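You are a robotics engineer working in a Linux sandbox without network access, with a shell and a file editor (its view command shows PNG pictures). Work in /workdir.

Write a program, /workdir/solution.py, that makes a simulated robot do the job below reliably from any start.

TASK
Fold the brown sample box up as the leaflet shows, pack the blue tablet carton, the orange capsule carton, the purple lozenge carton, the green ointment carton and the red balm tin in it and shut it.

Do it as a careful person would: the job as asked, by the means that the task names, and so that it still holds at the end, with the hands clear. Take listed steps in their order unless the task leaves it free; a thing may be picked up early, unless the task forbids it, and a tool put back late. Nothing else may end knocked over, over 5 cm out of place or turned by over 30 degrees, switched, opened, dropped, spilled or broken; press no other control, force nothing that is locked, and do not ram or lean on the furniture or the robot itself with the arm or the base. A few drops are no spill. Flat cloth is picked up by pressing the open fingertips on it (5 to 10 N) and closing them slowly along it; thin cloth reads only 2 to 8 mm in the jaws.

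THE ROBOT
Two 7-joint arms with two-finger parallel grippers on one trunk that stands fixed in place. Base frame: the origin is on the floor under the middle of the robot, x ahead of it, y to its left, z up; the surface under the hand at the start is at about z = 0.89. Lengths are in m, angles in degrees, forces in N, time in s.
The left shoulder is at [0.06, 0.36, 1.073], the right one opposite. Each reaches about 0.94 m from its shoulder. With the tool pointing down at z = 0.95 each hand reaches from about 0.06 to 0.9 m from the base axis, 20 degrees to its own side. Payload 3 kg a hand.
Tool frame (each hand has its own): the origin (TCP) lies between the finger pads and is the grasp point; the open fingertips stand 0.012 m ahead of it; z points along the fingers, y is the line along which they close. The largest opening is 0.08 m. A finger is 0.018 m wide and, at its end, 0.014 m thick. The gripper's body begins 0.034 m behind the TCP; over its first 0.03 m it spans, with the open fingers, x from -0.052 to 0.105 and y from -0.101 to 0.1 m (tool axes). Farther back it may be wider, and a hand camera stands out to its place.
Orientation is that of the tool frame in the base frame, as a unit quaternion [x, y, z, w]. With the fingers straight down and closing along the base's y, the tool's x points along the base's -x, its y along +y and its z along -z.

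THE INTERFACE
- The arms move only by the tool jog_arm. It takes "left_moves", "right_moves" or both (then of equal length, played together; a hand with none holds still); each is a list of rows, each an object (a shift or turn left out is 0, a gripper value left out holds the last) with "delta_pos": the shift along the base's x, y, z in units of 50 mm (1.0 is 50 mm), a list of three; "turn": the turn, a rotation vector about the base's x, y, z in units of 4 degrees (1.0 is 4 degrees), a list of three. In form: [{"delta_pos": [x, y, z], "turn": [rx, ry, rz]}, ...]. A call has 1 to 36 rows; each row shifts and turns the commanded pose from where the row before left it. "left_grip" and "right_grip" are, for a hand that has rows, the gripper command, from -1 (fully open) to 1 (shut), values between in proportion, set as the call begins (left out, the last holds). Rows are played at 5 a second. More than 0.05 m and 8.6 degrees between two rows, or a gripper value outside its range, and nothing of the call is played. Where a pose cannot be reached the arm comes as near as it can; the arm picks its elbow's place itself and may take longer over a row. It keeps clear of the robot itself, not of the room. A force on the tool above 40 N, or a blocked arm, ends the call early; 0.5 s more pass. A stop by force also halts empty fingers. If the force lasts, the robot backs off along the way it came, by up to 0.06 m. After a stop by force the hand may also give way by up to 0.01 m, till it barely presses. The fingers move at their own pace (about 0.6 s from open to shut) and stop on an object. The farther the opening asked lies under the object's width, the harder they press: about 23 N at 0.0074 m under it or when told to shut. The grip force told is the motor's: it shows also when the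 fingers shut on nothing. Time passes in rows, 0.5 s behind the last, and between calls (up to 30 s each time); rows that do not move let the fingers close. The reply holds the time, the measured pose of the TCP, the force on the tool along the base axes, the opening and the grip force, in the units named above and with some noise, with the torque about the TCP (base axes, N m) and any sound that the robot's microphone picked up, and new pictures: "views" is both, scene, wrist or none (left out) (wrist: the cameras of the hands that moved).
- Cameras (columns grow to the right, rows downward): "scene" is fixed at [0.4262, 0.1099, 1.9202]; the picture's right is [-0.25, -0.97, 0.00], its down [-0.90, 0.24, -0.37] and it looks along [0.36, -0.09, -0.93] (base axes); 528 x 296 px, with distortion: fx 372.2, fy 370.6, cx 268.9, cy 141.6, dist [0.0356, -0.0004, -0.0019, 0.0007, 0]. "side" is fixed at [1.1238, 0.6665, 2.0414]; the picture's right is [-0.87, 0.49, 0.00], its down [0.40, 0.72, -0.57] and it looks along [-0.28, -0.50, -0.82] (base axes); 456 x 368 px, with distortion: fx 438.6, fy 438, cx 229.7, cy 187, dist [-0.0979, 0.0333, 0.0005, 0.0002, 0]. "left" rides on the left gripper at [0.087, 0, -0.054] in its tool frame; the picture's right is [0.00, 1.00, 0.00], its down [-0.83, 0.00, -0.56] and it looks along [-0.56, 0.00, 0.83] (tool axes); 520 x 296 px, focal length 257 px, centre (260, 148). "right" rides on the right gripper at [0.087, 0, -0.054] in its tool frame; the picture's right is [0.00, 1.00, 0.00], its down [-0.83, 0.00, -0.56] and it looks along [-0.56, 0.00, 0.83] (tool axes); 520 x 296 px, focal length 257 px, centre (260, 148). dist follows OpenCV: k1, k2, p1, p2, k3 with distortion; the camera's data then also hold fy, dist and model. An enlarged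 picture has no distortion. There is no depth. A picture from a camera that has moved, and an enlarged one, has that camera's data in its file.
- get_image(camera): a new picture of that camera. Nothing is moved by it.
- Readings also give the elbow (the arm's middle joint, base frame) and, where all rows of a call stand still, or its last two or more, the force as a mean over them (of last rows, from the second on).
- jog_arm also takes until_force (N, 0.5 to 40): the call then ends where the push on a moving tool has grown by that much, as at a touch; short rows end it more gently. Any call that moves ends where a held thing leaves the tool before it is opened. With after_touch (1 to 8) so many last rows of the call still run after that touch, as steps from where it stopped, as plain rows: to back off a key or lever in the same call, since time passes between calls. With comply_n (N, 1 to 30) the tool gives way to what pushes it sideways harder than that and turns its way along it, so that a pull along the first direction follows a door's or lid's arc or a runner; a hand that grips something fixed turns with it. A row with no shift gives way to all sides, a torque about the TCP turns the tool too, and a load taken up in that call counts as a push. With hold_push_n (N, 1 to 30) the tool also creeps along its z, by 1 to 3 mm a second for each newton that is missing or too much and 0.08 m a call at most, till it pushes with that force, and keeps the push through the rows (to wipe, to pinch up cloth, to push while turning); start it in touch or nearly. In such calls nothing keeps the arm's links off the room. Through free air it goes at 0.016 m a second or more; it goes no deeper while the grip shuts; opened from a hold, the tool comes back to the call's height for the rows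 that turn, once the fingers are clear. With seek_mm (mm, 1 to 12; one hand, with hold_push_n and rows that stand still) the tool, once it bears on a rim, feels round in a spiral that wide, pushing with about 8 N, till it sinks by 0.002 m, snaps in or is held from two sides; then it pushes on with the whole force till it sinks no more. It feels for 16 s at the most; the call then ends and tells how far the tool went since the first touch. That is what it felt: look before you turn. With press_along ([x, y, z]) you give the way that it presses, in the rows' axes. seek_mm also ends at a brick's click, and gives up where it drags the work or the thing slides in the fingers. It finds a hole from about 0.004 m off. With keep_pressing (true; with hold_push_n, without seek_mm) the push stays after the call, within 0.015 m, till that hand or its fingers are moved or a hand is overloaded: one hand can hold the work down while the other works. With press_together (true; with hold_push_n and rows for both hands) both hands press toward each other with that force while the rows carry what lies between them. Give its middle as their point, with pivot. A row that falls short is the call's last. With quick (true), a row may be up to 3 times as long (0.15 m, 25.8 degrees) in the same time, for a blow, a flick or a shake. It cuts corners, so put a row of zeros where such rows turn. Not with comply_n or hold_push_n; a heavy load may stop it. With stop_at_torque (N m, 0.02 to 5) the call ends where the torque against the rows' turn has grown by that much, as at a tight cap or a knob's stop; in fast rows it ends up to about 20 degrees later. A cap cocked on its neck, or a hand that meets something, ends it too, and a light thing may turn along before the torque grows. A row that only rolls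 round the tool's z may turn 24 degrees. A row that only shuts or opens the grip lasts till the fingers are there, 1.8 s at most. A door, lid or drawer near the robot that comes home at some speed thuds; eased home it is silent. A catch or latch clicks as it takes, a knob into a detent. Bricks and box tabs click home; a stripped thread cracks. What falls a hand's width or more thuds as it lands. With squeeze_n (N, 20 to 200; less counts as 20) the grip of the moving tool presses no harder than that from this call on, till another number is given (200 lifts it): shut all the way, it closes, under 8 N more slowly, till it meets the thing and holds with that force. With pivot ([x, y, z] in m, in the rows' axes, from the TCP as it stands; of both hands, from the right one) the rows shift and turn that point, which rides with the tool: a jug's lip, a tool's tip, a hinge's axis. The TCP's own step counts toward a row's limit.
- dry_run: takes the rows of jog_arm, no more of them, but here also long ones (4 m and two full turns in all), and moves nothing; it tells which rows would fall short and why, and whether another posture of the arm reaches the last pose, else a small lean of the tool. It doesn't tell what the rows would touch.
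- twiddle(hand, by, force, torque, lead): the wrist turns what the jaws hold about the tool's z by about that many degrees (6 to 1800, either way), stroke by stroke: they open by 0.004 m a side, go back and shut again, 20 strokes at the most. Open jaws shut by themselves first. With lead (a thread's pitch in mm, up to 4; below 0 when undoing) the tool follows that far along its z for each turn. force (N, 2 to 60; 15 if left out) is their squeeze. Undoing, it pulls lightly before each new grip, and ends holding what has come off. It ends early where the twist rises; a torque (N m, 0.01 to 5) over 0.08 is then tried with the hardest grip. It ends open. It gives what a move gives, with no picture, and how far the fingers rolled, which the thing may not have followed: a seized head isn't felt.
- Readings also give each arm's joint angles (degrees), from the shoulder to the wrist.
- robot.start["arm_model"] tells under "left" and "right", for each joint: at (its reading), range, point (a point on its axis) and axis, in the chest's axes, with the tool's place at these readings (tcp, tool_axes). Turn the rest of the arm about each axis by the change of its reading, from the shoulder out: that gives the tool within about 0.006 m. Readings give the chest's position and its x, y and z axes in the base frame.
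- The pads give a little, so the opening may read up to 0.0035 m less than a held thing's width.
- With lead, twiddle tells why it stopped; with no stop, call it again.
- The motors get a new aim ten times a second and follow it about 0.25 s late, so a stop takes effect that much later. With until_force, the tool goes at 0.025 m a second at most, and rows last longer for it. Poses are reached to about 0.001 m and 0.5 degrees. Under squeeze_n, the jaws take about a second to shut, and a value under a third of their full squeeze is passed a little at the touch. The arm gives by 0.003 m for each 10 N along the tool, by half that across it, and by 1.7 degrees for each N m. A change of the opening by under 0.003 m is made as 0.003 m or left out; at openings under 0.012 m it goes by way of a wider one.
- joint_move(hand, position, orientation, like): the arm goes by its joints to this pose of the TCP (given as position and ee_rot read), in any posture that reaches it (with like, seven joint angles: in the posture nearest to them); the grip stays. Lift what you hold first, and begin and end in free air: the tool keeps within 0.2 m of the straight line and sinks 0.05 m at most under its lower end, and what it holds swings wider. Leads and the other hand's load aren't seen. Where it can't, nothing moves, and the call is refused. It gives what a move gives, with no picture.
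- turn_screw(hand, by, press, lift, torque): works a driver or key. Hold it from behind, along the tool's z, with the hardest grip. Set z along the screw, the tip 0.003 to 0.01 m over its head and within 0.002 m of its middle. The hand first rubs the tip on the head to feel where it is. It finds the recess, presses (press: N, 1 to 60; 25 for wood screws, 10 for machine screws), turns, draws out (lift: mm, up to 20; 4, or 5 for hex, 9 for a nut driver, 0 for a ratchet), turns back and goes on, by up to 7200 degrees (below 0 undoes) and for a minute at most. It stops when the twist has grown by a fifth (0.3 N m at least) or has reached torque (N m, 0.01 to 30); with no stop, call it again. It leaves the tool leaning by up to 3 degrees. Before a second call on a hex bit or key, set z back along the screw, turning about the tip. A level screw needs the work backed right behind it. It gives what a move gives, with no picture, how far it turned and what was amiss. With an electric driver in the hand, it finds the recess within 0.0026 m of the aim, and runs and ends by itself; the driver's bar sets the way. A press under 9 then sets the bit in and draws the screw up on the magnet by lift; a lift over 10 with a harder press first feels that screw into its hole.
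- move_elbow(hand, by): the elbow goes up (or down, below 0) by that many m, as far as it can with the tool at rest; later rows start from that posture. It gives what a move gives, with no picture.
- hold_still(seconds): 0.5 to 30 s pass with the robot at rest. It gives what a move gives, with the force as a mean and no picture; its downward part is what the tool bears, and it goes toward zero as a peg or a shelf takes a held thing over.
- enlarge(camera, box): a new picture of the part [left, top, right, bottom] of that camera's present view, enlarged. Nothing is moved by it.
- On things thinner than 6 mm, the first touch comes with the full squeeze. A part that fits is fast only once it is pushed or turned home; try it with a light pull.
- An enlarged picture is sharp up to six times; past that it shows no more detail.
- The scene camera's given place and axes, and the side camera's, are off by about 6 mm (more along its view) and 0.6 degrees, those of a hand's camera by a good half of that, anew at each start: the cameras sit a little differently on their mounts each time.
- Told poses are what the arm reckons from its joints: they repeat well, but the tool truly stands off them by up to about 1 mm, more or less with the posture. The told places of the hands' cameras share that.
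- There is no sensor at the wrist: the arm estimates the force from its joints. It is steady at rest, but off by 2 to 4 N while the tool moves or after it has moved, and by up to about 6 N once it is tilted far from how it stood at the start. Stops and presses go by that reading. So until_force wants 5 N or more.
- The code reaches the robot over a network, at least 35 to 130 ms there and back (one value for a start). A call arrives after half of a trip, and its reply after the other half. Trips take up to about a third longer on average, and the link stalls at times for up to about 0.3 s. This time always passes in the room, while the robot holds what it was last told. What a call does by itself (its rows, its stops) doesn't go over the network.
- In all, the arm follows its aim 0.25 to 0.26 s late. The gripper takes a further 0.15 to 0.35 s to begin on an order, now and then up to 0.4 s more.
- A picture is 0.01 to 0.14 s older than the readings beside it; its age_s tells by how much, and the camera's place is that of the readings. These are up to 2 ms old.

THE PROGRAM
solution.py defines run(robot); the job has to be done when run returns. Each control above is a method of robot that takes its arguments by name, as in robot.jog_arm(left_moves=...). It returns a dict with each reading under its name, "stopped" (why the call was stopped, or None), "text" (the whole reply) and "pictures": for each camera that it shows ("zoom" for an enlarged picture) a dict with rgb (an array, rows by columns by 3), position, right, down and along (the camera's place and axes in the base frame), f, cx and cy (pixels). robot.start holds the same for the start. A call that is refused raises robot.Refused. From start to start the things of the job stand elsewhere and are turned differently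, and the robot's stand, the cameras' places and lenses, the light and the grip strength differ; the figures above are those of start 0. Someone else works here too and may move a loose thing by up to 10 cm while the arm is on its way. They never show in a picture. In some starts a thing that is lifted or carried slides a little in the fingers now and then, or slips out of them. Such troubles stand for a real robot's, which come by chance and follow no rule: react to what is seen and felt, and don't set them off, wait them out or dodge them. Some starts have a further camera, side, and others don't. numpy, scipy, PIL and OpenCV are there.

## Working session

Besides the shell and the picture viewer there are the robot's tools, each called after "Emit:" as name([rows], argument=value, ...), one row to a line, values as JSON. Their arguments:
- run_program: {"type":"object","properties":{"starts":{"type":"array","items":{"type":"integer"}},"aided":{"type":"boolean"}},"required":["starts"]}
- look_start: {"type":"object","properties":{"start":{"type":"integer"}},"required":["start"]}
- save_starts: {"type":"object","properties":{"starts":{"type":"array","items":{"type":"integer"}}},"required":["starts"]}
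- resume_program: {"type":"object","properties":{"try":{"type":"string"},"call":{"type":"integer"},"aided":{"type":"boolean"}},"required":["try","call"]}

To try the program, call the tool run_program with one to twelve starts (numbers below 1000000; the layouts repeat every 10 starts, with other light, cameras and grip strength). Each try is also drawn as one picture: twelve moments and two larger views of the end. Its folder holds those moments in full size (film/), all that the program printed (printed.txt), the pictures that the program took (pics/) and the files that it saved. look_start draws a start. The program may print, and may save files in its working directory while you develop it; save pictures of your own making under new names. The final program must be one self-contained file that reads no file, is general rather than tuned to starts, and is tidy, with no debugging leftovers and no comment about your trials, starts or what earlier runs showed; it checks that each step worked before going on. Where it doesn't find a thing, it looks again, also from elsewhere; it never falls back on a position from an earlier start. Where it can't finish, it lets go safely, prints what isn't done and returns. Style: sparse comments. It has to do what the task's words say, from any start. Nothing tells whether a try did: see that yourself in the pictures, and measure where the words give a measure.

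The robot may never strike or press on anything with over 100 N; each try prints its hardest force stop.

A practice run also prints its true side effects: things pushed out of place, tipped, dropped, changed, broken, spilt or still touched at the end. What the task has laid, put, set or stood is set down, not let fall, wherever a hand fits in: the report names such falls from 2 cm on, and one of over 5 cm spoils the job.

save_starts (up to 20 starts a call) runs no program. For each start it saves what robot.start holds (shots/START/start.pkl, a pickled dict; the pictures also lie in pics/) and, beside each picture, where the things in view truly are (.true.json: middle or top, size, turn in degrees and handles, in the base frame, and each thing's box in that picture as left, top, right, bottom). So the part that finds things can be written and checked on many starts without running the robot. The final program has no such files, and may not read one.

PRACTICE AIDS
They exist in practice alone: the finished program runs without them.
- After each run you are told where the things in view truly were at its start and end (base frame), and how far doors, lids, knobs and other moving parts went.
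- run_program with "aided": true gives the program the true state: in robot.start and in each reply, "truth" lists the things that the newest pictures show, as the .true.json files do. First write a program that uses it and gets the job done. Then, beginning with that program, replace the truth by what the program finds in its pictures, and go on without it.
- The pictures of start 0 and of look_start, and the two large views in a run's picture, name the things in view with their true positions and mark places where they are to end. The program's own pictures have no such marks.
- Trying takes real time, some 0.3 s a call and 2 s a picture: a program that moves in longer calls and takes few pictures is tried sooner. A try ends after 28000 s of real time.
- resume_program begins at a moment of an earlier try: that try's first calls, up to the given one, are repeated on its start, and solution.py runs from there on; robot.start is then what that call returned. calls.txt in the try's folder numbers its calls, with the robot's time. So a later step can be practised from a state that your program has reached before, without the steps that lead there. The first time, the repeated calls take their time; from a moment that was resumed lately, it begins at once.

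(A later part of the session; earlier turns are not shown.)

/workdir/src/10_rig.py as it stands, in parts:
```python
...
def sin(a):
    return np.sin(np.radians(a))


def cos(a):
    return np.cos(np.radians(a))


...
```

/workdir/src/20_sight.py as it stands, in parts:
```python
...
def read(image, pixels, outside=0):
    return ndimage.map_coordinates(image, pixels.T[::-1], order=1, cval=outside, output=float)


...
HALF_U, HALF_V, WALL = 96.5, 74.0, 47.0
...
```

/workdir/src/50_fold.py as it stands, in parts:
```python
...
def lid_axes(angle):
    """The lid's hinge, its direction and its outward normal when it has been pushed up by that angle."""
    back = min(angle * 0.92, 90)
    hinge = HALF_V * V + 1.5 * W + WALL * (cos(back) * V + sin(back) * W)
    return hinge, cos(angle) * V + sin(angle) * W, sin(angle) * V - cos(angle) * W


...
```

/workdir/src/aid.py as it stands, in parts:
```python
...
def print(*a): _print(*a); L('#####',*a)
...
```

```bash
cd /workdir; grep -v PIC runs/056_start75/log.txt | cut -c1-260
```

```text
606 t=1368 run:1616<<module>:74 | L [  0.4 252.2  86. ] F[ 0 -2  0] o72.0 g0 | R [   0.9 -113.9   81.4] F[-2 -1 -1] o49.8 g0
607 t=1370 run:1617<<module>:74 | R [ -0.2 -66.8  78.4] F[-2  2  0] o49.8 g0
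608 t=1370 press:892<run:1618 | R [ -0.8 -65.8  64. ] F[-1 -1 -1] o49.8 g0
609 t=1372 press:894<run:1618 | R [  0.2 -67.1  57.5] F[ 0 -1 21] o49.8 g0
610 t=1373 press:896<run:1618 | R [ -0.3 -67.4  57.5] F[ 0 -1 21] o49.8 g0
611 t=1375 run:1619<<module>:74 | L [ -0.2 158.  112.9] F[0 1 1] o72.0 g0
   T 72 box [ 0.4 -0.2  1. ] tilt 0 | wall top 88 piv [-74.  48.] | back wall 66 piv [74.  1.] | lid 8 piv [94. 44.] | lid flap 55 piv [134. 176.] R [ -0.3 -67.3  57.5] [-0. -1. 21.] L [0. 0. 1.]
612 t=1376 run:1621<<module>:74 | L [ -0.5 139.6 104. ] F[ 1 -1  0] o72.0 g0
   T 78 box [ 0.4 -0.2  1. ] tilt 0 | wall top 88 piv [-74.  48.] | back wall 71 piv [74.  1.] | lid 8 piv [90. 46.] | lid flap 55 piv [116. 181.] R [ -0.3 -67.3  57.5] [-0. -1. 21.] L [ 1. -1.  0.]
613 t=1378 run:1621<<module>:74 | L [ -1.2 123.1  93.3] F[ 0 -1  1] o72.0 g0
   T 84 box [ 0.4 -0.2  1. ] tilt 0 | wall top 88 piv [-74.  48.] | back wall 76 piv [74.  1.] | lid 9 piv [85. 47.] | lid flap 55 piv [ 96. 185.] R [ -0.3 -67.3  57.5] [-1. -1. 21.] L [-0. -1.  1.]
614 t=1379 run:1621<<module>:74 | L [ -0.5 110.2  81.1] F[ 0 -1  2] o72.0 g0
   T 90 box [ 0.4 -0.2  1. ] tilt 0 | wall top 88 piv [-74.  48.] | back wall 82 piv [74.  1.] | lid 10 piv [81. 48.] R [ -0.3 -67.3  57.5] [-0. -1. 22.] L [-0. -1.  2.]
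615 t=1380 run:1621<<module>:74 | L [-1.1 99.1 69.9] F[0 2 2] o72.0 g0
   T 96 box [ 0.4 -0.2  1. ] tilt 0 | wall top 88 piv [-74.  48.] | back wall 88 piv [74.  1.] | lid 10 piv [76. 48.] R [ -0.3 -67.3  57.5] [-1. -2. 22.] L [-0.  2.  2.]
616 t=1381 run:1621<<module>:74 | L [-0.5 91.  70.5] F[1 2 1] o71.8 g0
   T 102 box [ 0.4 -0.2  2. ] tilt 0 | wall top 88 piv [-75.  48.] | back wall 90 piv [74.  2.] | lid 12 piv [74. 49.] R [ -0.2 -67.4  57.5] [-0. -2. 21.] L [1. 2. 1.]
617 t=1382 run:1621<<module>:74 | L [-0.3 85.1 70. ] F[-1  2  2] o71.8 g0
   T 108 box [ 0.4 -0.2  2. ] tilt 1 | wall top 88 piv [-75.  48.] | back wall 90 piv [74.  3.] | lid 16 piv [73. 50.] R [ -0.3 -67.4  57.5] [-1. -2. 21.] L [-1.  2.  2.]
618 t=1383 run:1621<<module>:74 | L [-0.4 78.7 69.8] F[2 2 2] o71.8 g0
   T 114 box [ 0.4 -0.2  3. ] tilt 1 | wall top 88 piv [-75.  48.] | back wall 91 piv [74.  5.] | lid 21 piv [73. 52.] R [ -0.2 -67.5  57.5] [-1. -2. 21.] L [2. 2. 2.]
619 t=1384 run:1621<<module>:74 | L [-0.4 71.2 67.7] F[0 2 2] o71.8 g0
   T 120 box [ 0.4 -0.2  4. ] tilt 2 | wall top 88 piv [-76.  48.] | back wall 91 piv [74.  7.] | lid 28 piv [72. 54.] R [ -0.2 -67.5  57.5] [-0. -2. 21.] L [0. 2. 2.]
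620 t=1385 run:1621<<module>:74 | L [-0.1 59.9 70.7] F[0 1 2] o71.8 g0
   T 126 box [  0.6 -34.2   1. ] tilt 0 | wall top 89 piv [-108.   48.] | back wall 86 piv [41.  1.] | lid 18 piv [44. 48.] R [ -2.  -66.8  48.9] [-1.  0.  1.] L [-0.  1.  2.]
621 t=1386 run:1621<<module>:74 | L [ 0.1 55.2 66.7] F[0 1 3] o72.0 g0
   T 132 box [  0.6 -34.2   1. ] tilt 0 | wall top 89 piv [-108.   48.] | back wall 89 piv [41.  1.] | lid 18 piv [42. 48.] R [ -1.8 -67.2  48.6] [-1. -0. -0.] L [-0.  1.  3.]
622 t=1387 run:1621<<module>:74 | L [ 0.6 52.2 65.7] F[0 1 4] o72.0 g1
   T 138 box [  0.7 -36.2   1. ] tilt 0 | wall top 89 piv [-111.   48.] | back wall 90 piv [38.  1.] | lid 20 piv [38. 48.] R [ -1.9 -67.1  48.6] [-1.  0.  0.] L [0. 1. 4.]
623 t=1388 run:1621<<module>:74 | L [ 0.8 50.  64.1] F[0 0 4] o72.0 g0
   T 144 box [  0.7 -38.2   1. ] tilt 0 | wall top 89 piv [-112.   48.] | back wall 90 piv [37.  1.] | lid 26 piv [36. 48.] R [ -1.9 -67.   48.6] [-1.  0. -0.] L [-0. -0.  4.]
624 t=1389 run:1621<<module>:74 | L [ 0.8 47.6 63.4] F[-1  2  6] o72.0 g1
   T 150 box [  0.7 -38.2   1. ] tilt 0 | wall top 89 piv [-112.   48.] | back wall 91 piv [36.  1.] | lid 32 piv [36. 48.] R [ -2.1 -67.4  48.9] [-1. -1. -0.] L [-1.  2.  6.]
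```

```bash
cd /workdir; grep -n -A14 "def cupping" dev/src_053/50_fold.py dev/src_052/50_fold.py | cut -c1-170; cat dev/lidlog.sh
```

```text
dev/src_053/50_fold.py:360:        def cupping(angle, back=0):
dev/src_053/50_fold.py-361-            tilt = np.interp(angle, (60, 155, 165, 180), (52, 27, 27, 17))
dev/src_053/50_fold.py-362-            forward = sin(tilt) * W - cos(tilt) * V
dev/src_053/50_fold.py-363-            hinge, along, out = lid_axes(angle)
dev/src_053/50_fold.py-364-            p = hinge + np.interp(angle, (70, 145), (115, 70)) * along
dev/src_053/50_fold.py-365-            p = p + out * (1.5 + 7 * abs(out @ forward)) - 43 * forward
dev/src_053/50_fold.py-366-            heel = (p - 36 * forward) @ V - HALF_V - 1.5
dev/src_053/50_fold.py-367-            p = p - along * np.interp(angle, (145, 155), (0, heel)) / min(along @ V, -0.5)
dev/src_053/50_fold.py-368-            return box.tip(p + back * V, aim(-sin(tilt) * V - cos(tilt) * W, -U))
dev/src_053/50_fold.py-369-
dev/src_053/50_fold.py-370-        def tucking(lid, flap, give):
dev/src_053/50_fold.py-371-            hinge, along, _ = lid_axes(lid)
dev/src_053/50_fold.py-372-            _, down, out = lid_axes(lid + flap)
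dev/src_053/50_fold.py-373-            p = hinge + (138 - give) * along + 1.5 * out
dev/src_053/50_fold.py-374-            p = p + 40 * down + 11 * R[:, 0] if lid + flap < 242 else p + 29 * down
--
dev/src_052/50_fold.py:333:        def cupping(angle, back=0):
dev/src_052/50_fold.py-334-            tilt = np.interp(angle, (60, 155, 165, 180), (52, 27, 27, 17))
dev/src_052/50_fold.py-335-            forward = sin(tilt) * W - cos(tilt) * V
dev/src_052/50_fold.py-336-            hinge, along, out = lid_axes(angle)
dev/src_052/50_fold.py-337-            p = hinge + np.interp(angle, (70, 145), (115, 70)) * along
dev/src_052/50_fold.py-338-            p = p + out * (1.5 + 7 * abs(out @ forward)) - 43 * forward
dev/src_052/50_fold.py-339-            heel = (p - 36 * forward) @ V - HALF_V - 1.5
dev/src_052/50_fold.py-340-            p = p - along * np.interp(angle, (145, 155), (0, heel)) / min(along @ V, -0.5)
dev/src_052/50_fold.py-341-            return box.tip(p + back * V, aim(-sin(tilt) * V - cos(tilt) * W, -U))
dev/src_052/50_fold.py-342-
dev/src_052/50_fold.py-343-        def tucking(lid, flap, give):
dev/src_052/50_fold.py-344-            hinge, along, _ = lid_axes(lid)
dev/src_052/50_fold.py-345-            _, down, out = lid_axes(lid + flap)
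dev/src_052/50_fold.py-346-            p = hinge + (138 - give) * along + 1.5 * out
dev/src_052/50_fold.py-347-            p = p + 40 * down + 11 * R[:, 0] if lid + flap < 242 else p + 29 * down
#!/bin/bash
n=$(grep -n "FORCED lid back\|tuck_lid_in" /workdir/runs/$1/log.txt | head -1 | cut -d: -f1)
tail -n +$((n-4)) /workdir/runs/$1/log.txt | sed -E 's/np.float64//g; s/array//g; s/<[a-z_]+:[0-9]+//; s/\[ +/[/g; s/  +/ /g; s/ (blu|ora|pur|gre|red)\[[^]]*\]-?[0-9]+(T[0-9.]+)?//g; s/ (nfe|ffe|nbe|fbe|front|top|inner|ns|fs)=-?[0-9]+//g; s/\(the readings.*//; s/ J \[.*//' | grep -v "settle\|overhang" | cut -c1-150 | sed -n "${2:-1},${3:-70}p"
```

```bash
cd /workdir; cat src/20_sight.py
```

```text
# ------------------------------------------------------------------ pictures

# Middle hue, its tolerance and the least saturation.
COLOURS = {'brown': (35, 19, 0.14), 'blue': (220, 20, 0.10), 'orange': (23, 8.5, 0.19),
           'purple': (265, 22, 0.09), 'green': (138, 35, 0.08), 'red': (3, 12, 0.17)}


def contours(mask, gap):
    mask = cv2.morphologyEx(mask.astype(np.uint8), cv2.MORPH_CLOSE, cv2.getStructuringElement(cv2.MORPH_ELLIPSE, (gap, gap)))
    return cv2.findContours(mask, cv2.RETR_EXTERNAL, cv2.CHAIN_APPROX_NONE)[0]


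def solid(mask):
    return cv2.drawContours(np.zeros(mask.shape, np.uint8), contours(mask, 9), -1, 1, -1)


def edge_distance(mask):
    """Pixels to the mask's edge, below 0 inside."""
    return cv2.distanceTransform(1 - mask, cv2.DIST_L2, 5) - cv2.distanceTransform(mask, cv2.DIST_L2, 5) + mask - 0.5


def read(image, pixels, outside=0):
    return ndimage.map_coordinates(image, pixels.T[::-1], order=1, cval=outside, output=float)


def prism(outline, low, high, first=0):
    """Corners and faces (top, bottom, then the sides) of an upright prism."""
    outline = np.array(outline, float)
    if cv2.contourArea(outline.astype(np.float32), True) < 0:
        outline = outline[::-1]
    n = len(outline)
    corners = np.array([[*p, w] for w in (high, low) for p in outline])
    faces = [range(n), range(2 * n - 1, n - 1, -1)] + [(i, i + n, (i + 1) % n + n, (i + 1) % n) for i in range(n)]
    return corners, [np.array(face) + first for face in faces]


class Camera:
    """A hand's camera, with its white balance and the error of its mount (mm and degrees)."""

    def __init__(self):
        self.white = None
        self.error = np.zeros(6)

    def balanced(self, rgb):
        if self.white is None:
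            pixels = rgb[::3, ::3].reshape(-1, 3) + 1.0
            pixels = pixels[pixels.sum(1) > 0.5 * np.percentile(pixels.sum(1), 90)]
            tint = pixels / pixels.mean(1, keepdims=True)
            warmth = tint[:, 0] - tint[:, 2]
            self.white = np.median(tint[warmth < np.percentile(warmth, 10) + 0.1], 0)
        return (rgb / self.white / 255).astype(np.float32)


class View:
    """A picture from a hand's camera, at twice its size."""

    def __init__(self, camera, picture, opening):
        self.camera = camera
        self.position = np.array(picture['position'])
        self.axes = np.column_stack([picture[k] for k in ('right', 'down', 'along')])
        self.f, self.centre = 2 * picture['f'], 2 * np.array([picture['cx'], picture['cy']]) - 0.5
        self.image = cv2.GaussianBlur(cv2.resize(camera.balanced(picture['rgb']), None, fx=2, fy=2), (0, 0), 1.2)
        self.hue, saturation, self.value = cv2.split(cv2.cvtColor(self.image, cv2.COLOR_RGB2HSV))
        self.saturation = saturation * self.value / (self.value + 0.15)
        rows, columns = np.indices(self.hue.shape)
        self.valid = np.zeros(self.hue.shape, np.uint8)
        self.valid[6:-6, 6:-6] = ((rows < 420) | (abs(columns - self.centre[0]) < 2.3 * opening - 28))[6:-6, 6:-6]

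    def mask(self, colour, strictness=1):
        hue, tolerance, least = COLOURS[colour]
        return solid((abs((self.hue - hue + 180) % 360 - 180) < tolerance) & (self.saturation > least * strictness))

    def frame(self, error=None):
        error = self.camera.error if error is None else error
        return self.position + self.axes @ error[:3] / 1000, self.axes @ Rotation.from_rotvec(error[3:], degrees=True).as_matrix()

    def project(self, points, error=None):
        position, axes = self.frame(error)
        d = (points - position) @ axes
        return self.centre + self.f * d[:, :2] / np.maximum(d[:, 2:], 0.01)

    def on_plane(self, pixels, height):
        position, axes = self.frame()
        rays = np.column_stack([(pixels - self.centre) / self.f, np.ones(len(pixels))]) @ axes.T
        return position + rays * (TABLE + height / 1000 - position[2]) / np.minimum(rays[:, 2:], -0.05)


def facing(faces, pixels):
    return [face for face in faces if cv2.contourArea(pixels[face].astype(np.float32), True) < 0]


def draw(faces, pixels, shape):
    mask = np.zeros(shape, np.uint8)
    for face in facing(faces, pixels):
        cv2.fillPoly(mask, [np.round(pixels[face] * 8).astype(np.int32)], 1, shift=3)
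    return solid(mask)


def outline(faces, pixels, view):
    """Points on the model's silhouette, as weights of its corners, and how far off its edge each is."""
    edges = np.array(sorted({tuple(sorted(edge)) for face in facing(faces, pixels) for edge in zip(face, np.roll(face, 1))}))
    counts = np.minimum(np.linalg.norm(pixels[edges[:, 0]] - pixels[edges[:, 1]], axis=1) // 8, 150).astype(int)
    a, b = np.repeat(edges, counts, 0).T
    f = np.concatenate([(np.arange(n) + 0.5) / n for n in counts])
    points = pixels[a] + (pixels[b] - pixels[a]) * f[:, None]
    depth = read(edge_distance(draw(faces, pixels, view.valid.shape)), points)
    keep = np.flatnonzero((depth > -2) & (read(view.valid, points) > 0.99))
    weights = np.zeros((len(keep), len(pixels)))
    weights[range(len(keep)), a[keep]] = 1 - f[keep]
    weights[range(len(keep)), b[keep]] = f[keep]
    return weights, depth[keep]


def fit(views, masks, faces, project, guess, spread, scales=(24, 16, 10, 6, 4, 3, 2, 2)):
    """Lay a model's silhouette on the masks' edges. Gives its parameters and the misses in pixels."""
    distances = [edge_distance(mask) for mask in masks]
    guess, spread = np.append(guess, 0.0), np.append(spread, 1.0)
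    free, p = np.flatnonzero(spread), guess.copy()

    def misses(q):
        return np.concatenate([read(distance, weights @ pixels, 99) - depth - q[-1] for distance, pixels, (weights, depth)
                               in zip(distances, project(q[:-1]), outlines)])

    for scale in scales:
        outlines = [outline(faces, pixels, view) for view, pixels in zip(views, project(p[:-1]))]
        for _ in range(2):
            miss = misses(p)
            steps = np.diag(spread)[free] * 0.02
            slope = np.array([misses(p + step) - miss for step in steps]) / 0.02
            weight = 0.25 / (1 + (miss / scale) ** 2) ** 2 * (abs(slope).max(0, initial=0) < 1000)
            p[free] -= spread[free] * np.linalg.solve((slope * weight) @ slope.T + np.eye(len(free)),
                                                      (slope * weight) @ miss + (p - guess)[free] / spread[free])
    return p[:-1], misses(p)


def agreement(miss):
    return np.sum(abs(miss) < 3) / max(len(miss), 20)


# ------------------------------------------------------------------ the box

HALF_U, HALF_V, WALL = 96.5, 74.0, 47.0


def blank():
    """Each panel's parent, its outward direction and distance to its hinge, and its outline when flat."""
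    def mirrored(*half):
        return list(half) + [(-u, v) for u, v in half[::-1]]

    panels = {'base': (None, V, 0, mirrored((96.5, -74), (96.5, 74))),
              'front': ('base', -V, 74, mirrored((96.5, -74), (96.5, -121))),
              'top': ('front', -V, 121, mirrored((94.3, -121), (94.3, -128))),
              'inner': ('top', -V, 128, mirrored((92, -128), (92, -172), (69, -172), (67, -175), (36, -175), (34, -172))),
              'back': ('base', V, 74, mirrored((96.5, 74), (96.5, 121))),
              'lid': ('back', V, 121, mirrored((92.9, 121), (92.9, 259))),
              'flap': ('lid', V, 259, mirrored((87.4, 259), (75.4, 298)))}
    side = (96.5, -70.5), (143, -70.5), (143, 70.5), (96.5, 70.5)
    wing = (92, 125), (104, 132), (115, 142.7), (125, 158.8), (130.8, 170.6), (130.8, 237.3), (92, 252.8)
    for s, name in ((-1, 'near'), (1, 'far')):
        panels[name + ' side'] = 'base', s * U, 96.5, [(s * u, v) for u, v in side]
        panels[name + ' wing'] = 'lid', s * U, 92, [(s * u, v) for u, v in wing]
        for e, end, tip in ((-1, 'front', 129.7), (1, 'back', 125)):
            ear = (99, 70.5), (141.2, 70.5), (141.2, tip - 19.7), (131.4, tip), (99, tip)
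            panels[f'{name} {end} ear'] = name + ' side', e * V, 70.5, [(s * u, e * v) for u, v in ear]
    return panels


class Box(Place):
    """Where the box lies and how far each panel is folded."""

    PANELS = blank()
    FLAT, FACES = {}, []
    for name, panel in PANELS.items():
        FLAT[name], faces = prism(panel[3], 0, 3, sum(map(len, FLAT.values())))
        FACES += faces

    def __init__(self, x, y, yaw, angles=()):
        super().__init__(x, y, yaw)
        self.angles = {**dict.fromkeys(self.PANELS, 0.0), **dict(angles)}

    def at(self, place):
        return Box(*place.origin[:2], place.yaw, self.angles)

    def lid(self):
        return self.angles['back'] + self.angles['lid']

    def walled(self):
        return self.angles['front'] > 0

    def holds(self, place):
        return self.walled() and all(abs(self.local(place.origin)[:2]) < (HALF_U, HALF_V))

    def hides(self, points, eye):
        """Which points lie behind one of the three standing walls; all in the box frame."""
        def zone(p):
            u, v = abs(p[..., 0]), p[..., 1]
            return np.where(v > HALF_V, 0, 1 * ((u < 98) & (v > -76)) + ((u < 95) & (v > -66)))

        above = points + (eye - points) * np.maximum(49 - points[..., 2:], 0) / (eye[2] - points[..., 2:])
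        return (zone(points) != zone(above)) & self.walled()

    def edges(self):
        corners = Box(*self.origin[:2], self.yaw, {**self.angles, 'front': 90 * self.walled()}).corners()
        return np.vstack([np.linspace(corners[face], corners[np.roll(face, 1)], 30).reshape(-1, 3) for face in self.FACES])

    def corners(self):
        frames = {None: (np.eye(3), np.zeros(3))}
        for name, (parent, out, distance, _) in self.PANELS.items():
            R, shift = frames[parent]
            tilt = np.outer(W, out) - np.outer(out, W)
            Q = np.eye(3) + sin(self.angles[name]) * tilt + (1 - cos(self.angles[name])) * tilt @ tilt
            hinge = distance * out + 1.5 * W
            frames[name] = R @ Q, shift + R @ (hinge - Q @ hinge)
        return self.point(np.vstack([flat @ frames[name][0].T + frames[name][1] for name, flat in self.FLAT.items()]))

    def searched(self, views, reach=0.14):
        """The best match on a coarse map of the table, within reach of this place."""
        cell, half, n = 0.005, 66, 66 + int(reach / 0.005)
        grid = np.array([(x, y, 0) for y in range(-n, n + 1) for x in range(-n, n + 1)]) * cell + self.origin
        maps = [read((2.0 * view.mask('brown') - 1) * view.valid, view.project(grid)).reshape(2 * n + 1, -1).astype(np.float32)
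                for view in views]
        found = []
        for yaw in self.yaw + np.arange(-44, 45, 4):
            corners, score = Box(*self.origin[:2], yaw, self.angles).corners(), 0
            for view, seen in zip(views, maps):
                shadow = (view.on_plane(view.project(corners), 0) - self.origin)[:, :2] / cell + half
                stencil = np.zeros((2 * half + 1,) * 2, np.float32)
                for face in self.FACES:
                    cv2.fillPoly(stencil, [np.round(shadow[face]).astype(np.int32)], 1)
                score = score + cv2.matchTemplate(seen, stencil, cv2.TM_CCORR)
            _, best, _, where = cv2.minMaxLoc(score)
            found.append((best, *(self.origin[:2] + (np.array(where) - n + half) * cell), yaw))
        return Box(*max(found)[1:], self.angles)

    def fitted(self, views, hinges=(), cameras=()):
        """The place, those hinges and those cameras' errors, refined. Also gives the share of the edge that agrees."""
        def unpack(p):
            return Box(*p[:3], {**self.angles, **dict(zip(hinges, p[3:]))}), dict(zip(cameras, p[3 + len(hinges):].reshape(-1, 6)))

        def project(p):
            box, errors = unpack(p)
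            corners = box.corners()
            return [view.project(corners, errors.get(view.camera)) for view in views]

        p, miss = fit(views, [view.mask('brown') for view in views], self.FACES, project,
                      [*self.origin[:2], self.yaw, *(self.angles[name] for name in hinges)] + [0] * 6 * len(cameras),
                      [0.02, 0.02, 5] + [4] * len(hinges) + [3, 3, 5, 0.4, 0.4, 0.4] * len(cameras))
        box, errors = unpack(p)
        for camera, error in errors.items():
            camera.error = error
        return box, agreement(miss)

    def scanned(self, views, hinge):
        """With that hinge at the angle that explains the pictures best, or left as it is if they don't tell."""
        masks = [view.mask('brown') for view in views]

        def wrong(box):
            corners = box.corners()
            return sum(np.count_nonzero((draw(self.FACES, view.project(corners), mask.shape) ^ mask) & view.valid)
                       for view, mask in zip(views, masks))

        others = [Box(*self.origin[:2], self.yaw, {**self.angles, hinge: angle}) for angle in range(0, 121, 8)]
        return min([self] + others, key=lambda box: wrong(box) + 150 * (box is not self))

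    def overhang(self, view):
        """For points along the expected silhouette, how many mm of card lie beyond them."""
        corners = self.corners()
        pixels = view.project(corners)
        weights, _ = outline(self.FACES, pixels, view)
        depth = (weights @ corners - view.position) @ view.axes[:, 2]
        return -read(edge_distance(view.mask('brown')), weights @ pixels) * depth * 1000 / view.f
```

```bash
cd /workdir; cat src/30_samples.py; cat dev/r7.py
```

```text
# ------------------------------------------------------------------ the samples

SMALL = 16, 10, 6, 4, 3, 2


def skin(size):
    """Points spread over a carton or a tin, and their normals."""
    points, normals = [], []
    for axis, sign in itertools.product(range(3), (-1, 1)):
        lines = [[sign * s / 2] if i == axis else ((np.arange(s // 5) + 0.5) / (s // 5) - 0.5) * s for i, s in enumerate(size)]
        points += itertools.product(*lines)
        normals += [sign * np.eye(3)[axis]] * (len(points) - len(normals))
    points, normals = np.array(points), np.array(normals)
    if size[0] != size[1]:
        return points, normals
    rim = normals[:, 2] == 0
    normals[rim] = [unit(p * (1, 1, 0)) for p in points[rim]]
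    points[rim, :2] = normals[rim, :2] * size[0] / 2
    keep = np.hypot(*points.T[:2]) < size[0] / 2 + 0.1
    return points[keep], normals[keep]


class Sample:
    """It is lowered into the box at the first spot, set down at the second and pushed to the third."""

    def __init__(self, name, size, hand, slack, *spots):
        self.name, self.size, self.hand, self.slack = name, np.array(size, float), hand, slack
        self.spots = [np.array([*spot, 3.0]) for spot in spots]
        self.colour, self.round = name.split()[0], size[0] == size[1]
        self.heading = 0 if hand == 'left' else -90
        self.seen = self.upset = self.dropped = False
        self.lay(None, 4)
        a, b, height = self.size / (2, 2, 1)
        if self.round:
            self.corners, self.faces = prism([(a * cos(t), b * sin(t)) for t in range(0, 360, 20)], 0, height)
        else:
            # Only a band of a carton's top is coloured.
            corners, faces = prism([(-a, -b), (a, -b), (a, b), (-a, b)], 0, height)
            self.corners = np.vstack([corners, [(-a, -0.2 * b, height), (a, -0.2 * b, height)]])
            self.faces = [np.array([8, 9, 2, 3])] + faces[3:]
        self.skin, self.normals = skin(self.size)

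    def lay(self, place, level, pitch=0, on_side=False):
        self.place, self.level, self.pitch = place, level, pitch
        self.lying = self.size[[0, 2, 1]] if on_side else self.size

    def handy(self, x, y, yaw):
        """Of its two ends, the one that suits its hand's wrist."""
        middle = 30 if self.hand == 'left' else -90
        return Place(x, y, (yaw - middle + 90) % 180 + middle - 90)

    def tall(self):
        return self.lying[0] * abs(sin(self.pitch)) + self.lying[2] * cos(self.pitch)

    def points(self):
        return self.place.point(self.skin * self.lying / self.size @ turn(V, self.pitch) + (self.level + self.tall() / 2) * W)

    def patches(self, view, mask):
        """Middle and direction of each patch of its colour that is about its size."""
        length, width, height = self.size
        pieces = [contour[:, 0] for contour in contours(mask, 31) if len(contour) > 25]
        pieces = sorted(pieces, key=len)[-5:]
        # Glare may cut a patch in two.
        for pixels in pieces + [np.vstack(pair) for pair in itertools.combinations(pieces, 2)]:
            points = view.on_plane(pixels, self.level + (0 if self.round else height - 2))[:, :2] * 1000
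            middle, sides, yaw = cv2.minAreaRect(points.astype(np.float32))
            if len(pixels) > 50 and 0.6 * length < max(sides) < length + 45 and 8 < min(sides) < width + 35:
                if self.round:
                    away = unit(middle - view.position[:2] * 1000)
                    middle = middle + away * (width / 2 + min((points - middle) @ away))
                yield *np.divide(middle, 1000), yaw + 90 * (sides[0] < sides[1])

    def lettering(self, view, place):
        """How plainly dark print shows where the white stripe should be."""
        length, width, height = self.size
        line = [(u, v * width, self.level + height) for v in (-0.34, -0.3, -0.26) for u in np.linspace(-0.2, 0.2, 40) * length]
        pixels = view.project(place.point(line))
        value = read(view.value * (view.saturation < 0.12), pixels).reshape(3, -1)
        return np.mean(ndimage.grey_closing(value, (1, 13)) - value) / view.value.mean() * np.mean(value > 0) ** 2

    def centred(self, view, place):
        """Moved along its length to where both ends of the top lie on steps in colour."""
        length, width, height = self.size
        along = np.arange(-length / 2 - 14, length / 2 + 14.1, 0.5)
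        steps = 0
        for v in (-0.45, -0.16, -0.04, 0.45):
            pixels = view.project(place.point([(u, v * width, self.level + height) for u in along]))
            colours = np.array([read(channel, pixels, np.nan) for channel in cv2.split(view.image)])
            steps = steps + np.linalg.norm(ndimage.gaussian_filter1d(np.log(colours + 0.1), 1.6, order=1), axis=0) ** 0.7
        both = steps[:57] * steps[-57:]
        shift = 0 if np.isnan(both[18:39]).any() else np.nanargmax(both) / 2 - 14
        return Place(*place.point(shift * U)[:2], place.yaw)

    def label(self, view, place):
        """How plainly a pale disc in a red rim shows near that place, and where."""
        u, v = np.mgrid[-44:44.1:0.5, -44:44.1:0.5]
        pixels = view.project(place.point(np.column_stack([u.ravel(), v.ravel(), np.full(u.size, self.level + self.size[2])])))
        red, green, _ = (read(channel, pixels).reshape(u.shape) for channel in cv2.split(view.image))
        redness = np.clip((red - green) / (red + green + 0.1), 0, 0.25).astype(np.float32)
        radius = np.hypot(u, v)[40:-40, 40:-40] / self.size[0] * 2
        rim, disc = abs(radius - 0.96) < 0.04, abs(radius - 0.82) < 0.06
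        match = cv2.matchTemplate(redness, (rim / rim.sum() - disc / disc.sum()).astype(np.float32), cv2.TM_CCORR)
        _, best, _, (j, i) = cv2.minMaxLoc(match)
        return best, Place(*place.point([i / 2 - 20, j / 2 - 20, 0])[:2], place.yaw)

    def sightings(self, view):
        """A score, about 1 at best, and a place for each way that it might lie."""
        def project(p):
            return [view.project(Place(*p).point(self.corners + self.level * W))]

        for mask in (view.mask(self.colour), view.mask(self.colour, 2.3)):
            for x, y, yaw in self.patches(view, mask):
                if self.round:
                    p, miss = fit([view], [mask], self.faces, project, [x, y, self.heading], [0.01, 0.01, 0], SMALL)
                    contrast, place = self.label(view, Place(*p))
                    yield 0.2 + 0.5 * agreement(miss / 2) + 5 * contrast, place if contrast > 0.04 else Place(*p)
                    continue
                # Sides that lie in shadow are missing from the mask.
                for faces, turned in itertools.product((self.faces, self.faces[:1]), (yaw, yaw + 180)):
                    p, miss = fit([view], [mask], faces, project, [x, y, turned], [0.01, 0.01, 10], SMALL)
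                    place = self.centred(view, Place(*p))
                    yield agreement(miss) + 3 * min(self.lettering(view, place), 0.1) - 0.2, self.handy(*place.origin[:2], place.yaw)

    def posed(self, views, box):
        """The middle and the axes, tilted or not, that best explain its colour in the views; in the box frame."""
        masks = [cv2.GaussianBlur((2.0 * view.mask(self.colour) - 1) * view.valid, (0, 0), 2) for view in views]
        coloured = np.where(self.round | (abs(self.normals[:, 0]) + (self.normals[:, 2] < 0) > 0), 1,
                            np.where(self.normals[:, 2] > 0, self.skin[:, 1] > -0.1 * self.size[1], 0.2))

        def seen(view, mask, points):
            hidden = box.hides(points, box.local(view.frame()[0]))
            return read(mask, view.project(box.point(points).reshape(-1, 3))).reshape(hidden.shape) * ~hidden

        def scores(middles, axes):
            points = middles[:, None] + self.skin @ axes.transpose(0, 2, 1)
            total = 0
            for view, mask in zip(views, masks):
                rays = box.local(view.frame()[0]) - middles
                area = np.maximum((rays[:, None] @ axes)[:, 0] @ self.normals.T, 0) / np.linalg.norm(rays, axis=1)[:, None] ** 3
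                total = total + (area * coloured * seen(view, mask, points)).sum(1) * rays[:, 2] ** 2 / len(views)
            return total * 25 / self.size[0] / self.size[1] - 0.03 * np.maximum(-points[..., 2].min(1), 0)

        grid = box.local(self.place.origin) + np.mgrid[-120:121:4, -120:121:4, 8:60:4].transpose(1, 2, 3, 0)
        votes = ndimage.uniform_filter(sum(seen(view, mask, grid) for view, mask in zip(views, masks)), (7, 7, 3))
        starts = itertools.product((0, 45, 90, 135, 180, 225, 270, 315), (-45, 0, 45), (0, 90, 180, 270))
        axes = Rotation.from_euler('ZYX', list(starts), degrees=True).as_matrix()
        middles = np.tile(grid.reshape(-1, 3)[votes.argmax()], (len(axes), 1))
        random = np.random.default_rng(0)
        for spread, keep in zip(np.geomspace(8, 0.4, 28), np.geomspace(len(axes), 4, 28).astype(int)):
            steps = random.normal(0, spread, (len(axes), 24, 6)) * (np.arange(24) > 0)[:, None]
            middles = (middles[:, None] + steps[..., :3]).reshape(-1, 3)
            axes = Rotation.from_rotvec(2 * steps[..., 3:].reshape(-1, 3), degrees=True).as_matrix() @ np.repeat(axes, 24, 0)
            score = scores(middles, axes)
            best = score.reshape(-1, 24).argmax(1) + np.arange(0, len(score), 24)
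            best = best[np.argsort(-score[best])[:keep]]
            middles, axes = middles[best], axes[best]
        return score[best[0]], middles[0], axes[0]

    def settle(self, box, middle, axes):
        """Note that pose as a heading and a pitch about whichever of its axes lies most level."""
        if self.round:
            across = unit(np.cross(W, axes[:, 2]) + 1e-6 * U)
            along, on_side = np.cross(across, axes[:, 2]), False
        else:
            on_side = abs(axes[2, 1]) > abs(axes[2, 2]) + 0.2
            along, across = axes[:, 0], axes[:, 2 if on_side else 1]
        place = self.handy(*box.point(middle)[:2], box.yaw + np.degrees(np.arctan2(-across[0], across[1])))
        pitch = np.degrees(np.arctan(along[2] / (along @ box.axes.T @ place.axes[:, 0])))
        self.lay(place, 0, pitch * (abs(pitch) > 9), on_side)
        level = middle[2] - self.tall() / 2
        self.level = level if level > 9 else 3 if box.holds(place) else np.clip(level, 0, 4)
        self.upset = axes[2, 2] < cos(14) or level > 9


class Grip:
    """A way to hold a sample: the hand's heading and lean, and where its fingertips are."""

    def __init__(self, item, lean, turned, part, play):
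        length, width, _ = item.lying
        self.place, self.level, self.lean = item.handy(*item.place.origin[:2], item.place.yaw + turned), item.level, lean
        self.width = length if turned else width
        self.gap = min(self.width + play, 80)
        self.offset = part * length * cos(item.pitch)
        self.bite = max(item.tall() / 2 - part * length * sin(item.pitch) - 1.5 + min(item.level, 4) / 2, item.tall() - 40)
        self.plain = not (lean or part or item.pitch or turned and not item.round)

    def pose(self, place, level, lean=0):
        tips = np.array([-self.offset, 0, level + self.bite + 8 * abs(sin(lean))])
        return place.tip(tips, aim(sin(lean) * U - cos(lean) * W, U))

    def short(self, by):
        """The pose that many mm short of taking the sample."""
        p, R = self.pose(self.place, self.level, self.lean)
        return p - R[:, 2] * by / 1000, R

    def hits(self, points, short):
        """How many of those points the fingers, the hand's body or its camera would meet."""
        p, R = self.short(short)
        x, y, z = ((points - p) @ R * 1000).T
        fingers = (abs(x) < 11) & (abs(y) < self.gap / 2 + 15) & (z < 13)
        body = ((abs(x) < 34) & (abs(y) < 102) | (abs(x - 60) < 47) & (abs(y) < 25)) & (z < -33)
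        return np.count_nonzero(fingers | body)


def samples():
    return [Sample('blue tablet carton', (72, 42, 19), 'right', (5, 6), (-36, 18), (-42, 18), (-62, 30)),
            Sample('orange capsule carton', (72, 42, 19), 'right', (5, 6), (8, 18), (3, 18), (-17, 30)),
            Sample('purple lozenge carton', (66, 38, 18), 'left', (8, 8), (46, -10), (46, 6), (46, 45)),
            Sample('green ointment carton', (95, 27, 20), 'left', (8, 7), (22, -28), (22, -28), (-28, -37)),
            Sample('red balm tin', (47, 47, 19), 'right', (12, 16), (49, -6), (49, -6), (49, -6))]
_rng=[None]
def _R(s):
    if _rng[0] is None: _rng[0]=np.random.default_rng(int(abs(s.rig.robot.start['left_position'][0])*1e5)+7)
    return _rng[0]
_carry=Packing.carry
def _c(s,item,grip,start,end):
    n=getattr(item,'_drops',0)
    if s.box.holds(end) and not s.box.holds(start):
        item._drops=n+1
        if n<1 and _R(s).random()<(0.5 if item.hand=='left' else 0.3):
            u,v,_=item.spots[0]; half=item.size[0]/2
            d=_R(s).uniform(-half-8,half+8)
            at=[96+d,v,0] if item.hand=='left' else [u,-71+d,0]
            spot=Place(*s.box.point(at)[:2],end.yaw+_R(s).uniform(-8,8))
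            _carry(s,item,grip,start,spot)
            L('##### FORCED drop',item.name,np.round(at))
            s.rig.grip(item.hand,grip.width+16)
            item.place=Place(*(spot.origin[:2]+_R(s).normal(0,0.02,2)),spot.yaw)
            raise Slipped('forced')
    _carry(s,item,grip,start,end)
Packing.carry=_c
_shut=Folding.shut_lid
def _sl(s):
    if _R(s).random()<0.4:
        L('##### FORCED lid back')
        rig,box=s.rig,s.box
        def against(angle, off=0):
            hinge, along, out = lid_axes(angle)
            return box.tip(hinge + (45 + angle) * along - (1.5 + off + 9 * sin(angle)) * out, leaning('left', 0))
        s.hold_wall(against(box.lid(), 25), 70)
        rig.move('left', [against(a) for a in np.linspace(box.lid(), 8, 12)], step=10)
        rig.wait(_R(s).uniform(0.5,3))
        rig.move('left', [against(a,10) for a in np.linspace(8,45,5)]+[against(45, 70)], step=10)
        s.release('right'); s.look('back','lid')
    _shut(s)
Packing.shut_lid=_sl
_wait=Rig.wait
def _w(s,seconds):
    f=_sys._getframe(1); j=_J[0]
    _wait(s,seconds)
    if f.f_code.co_name=='tuck_lid_in' and seconds==5 and not hasattr(j,'_ab'):
        j._ab=1; r=_R(j).random()
        if r<0.25: raise Trouble('FORCED abort of the lid')
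        if r<0.5:
            cup,ahead=f.f_locals['cupping'],f.f_locals['ahead']
            s.move('right',[f.f_locals['pinning'](-6)],step=4); s.move('right',[ahead(-150,90)],step=12)
            s.move('left',[cup(a) for a in range(152,181,2)],step=3); _wait(s,10)
            j.box.angles.update(back=88, lid=92, flap=88)
            s.grip('left',80); j.let_go('left')
            raise Trouble('FORCED lid with flap outside')
Rig.wait=_w
```

```bash
cd /workdir; cat src/[0-9]*.py > /tmp/full.py; cat > /tmp/cup.py <<'E'
exec(open('/tmp/full.py').read())
def cup(angle, near):
    tilt = np.interp(angle, (132, 155, 165, 180), (55, 33, 27, 17))
    forward = sin(tilt) * W - cos(tilt) * V
    hinge, along, out = lid_axes(angle)
    p = hinge + np.interp(angle, (70, 110), (115, near)) * along
    p = p + out * (1.5 + 7 * abs(out @ forward)) - 43 * forward
    heel = (p - 36 * forward) @ V - HALF_V - 1.5
    p = p - along * np.interp(angle, (120, 132), (0, heel)) / min(along @ V, -0.5)
    z=-sin(tilt) * V - cos(tilt) * W
    c=[p+36*forward,p+50*forward]
    toe=min(c,key=lambda q:(q-hinge)@out)
    return [( (q-hinge)@along, (q-hinge)@out) for q in c], (p-36*forward)[1:], (p-100*forward-46*z)[2]
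for near in (77,60):
  for a in range(90,181,6):
    t,h,b=cup(a,near); print(a,np.round(t,1).tolist(),h.round(1),round(b,1))
E
python3 /tmp/cup.py
```

```text
90 [[90.3, 9.5], [101.7, 1.5]] [130.7  79.4] 53.4
96 [[84.2, 8.3], [96.4, 1.5]] [116.1  74.1] 48.0
102 [[78.2, 7.0], [91.0, 1.5]] [105.9  67.4] 41.4
108 [[72.2, 5.6], [85.6, 1.5]] [98.3 59.9] 33.9
114 [[70.1, 4.2], [83.9, 1.5]] [90.6 55.3] 29.2
120 [[70.0, 2.7], [84.0, 1.5]] [82.6 51.5] 25.5
126 [[69.9, 1.5], [83.9, 1.7]] [75.4 46.9] 20.9
132 [[61.1, 1.5], [75.0, 3.2]] [75.5 36. ] 9.9
138 [[62.6, 1.5], [76.4, 3.3]] [75.5 36.9] 18.5
144 [[63.8, 1.5], [77.6, 3.3]] [75.5 37.6] 26.9
150 [[64.8, 1.5], [78.7, 3.4]] [75.5 38.1] 35.3
156 [[65.6, 1.5], [79.4, 3.5]] [75.5 38. ] 42.5
162 [[65.3, 1.5], [79.0, 4.1]] [75.5 35.4] 44.9
168 [[65.5, 1.5], [79.1, 4.6]] [75.5 33.2] 47.8
174 [[66.2, 1.5], [79.8, 5.1]] [75.5 31.1] 51.1
180 [[67.4, 1.5], [80.7, 5.6]] [75.5 28.9] 54.2
90 [[81.8, 9.5], [93.2, 1.5]] [130.7  70.9] 44.9
96 [[73.1, 8.3], [85.4, 1.5]] [117.3  63.1] 37.1
102 [[64.6, 7.0], [77.4, 1.5]] [108.7  54.1] 28.1
108 [[56.1, 5.6], [69.4, 1.5]] [103.3  44.6] 18.5
114 [[53.1, 4.2], [66.9, 1.5]] [97.5 39.8] 13.7
120 [[53.0, 2.7], [67.0, 1.5]] [91.1 36.8] 10.8
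126 [[61.4, 1.5], [75.4, 1.7]] [80.4 40.1] 14.0
132 [[61.1, 1.5], [75.0, 3.2]] [75.5 36. ] 9.9
138 [[62.6, 1.5], [76.4, 3.3]] [75.5 36.9] 18.5
144 [[63.8, 1.5], [77.6, 3.3]] [75.5 37.6] 26.9
150 [[64.8, 1.5], [78.7, 3.4]] [75.5 38.1] 35.3
156 [[65.6, 1.5], [79.4, 3.5]] [75.5 38. ] 42.5
162 [[65.3, 1.5], [79.0, 4.1]] [75.5 35.4] 44.9
168 [[65.5, 1.5], [79.1, 4.6]] [75.5 33.2] 47.8
174 [[66.2, 1.5], [79.8, 5.1]] [75.5 31.1] 51.1
180 [[67.4, 1.5], [80.7, 5.6]] [75.5 28.9] 54.2
```

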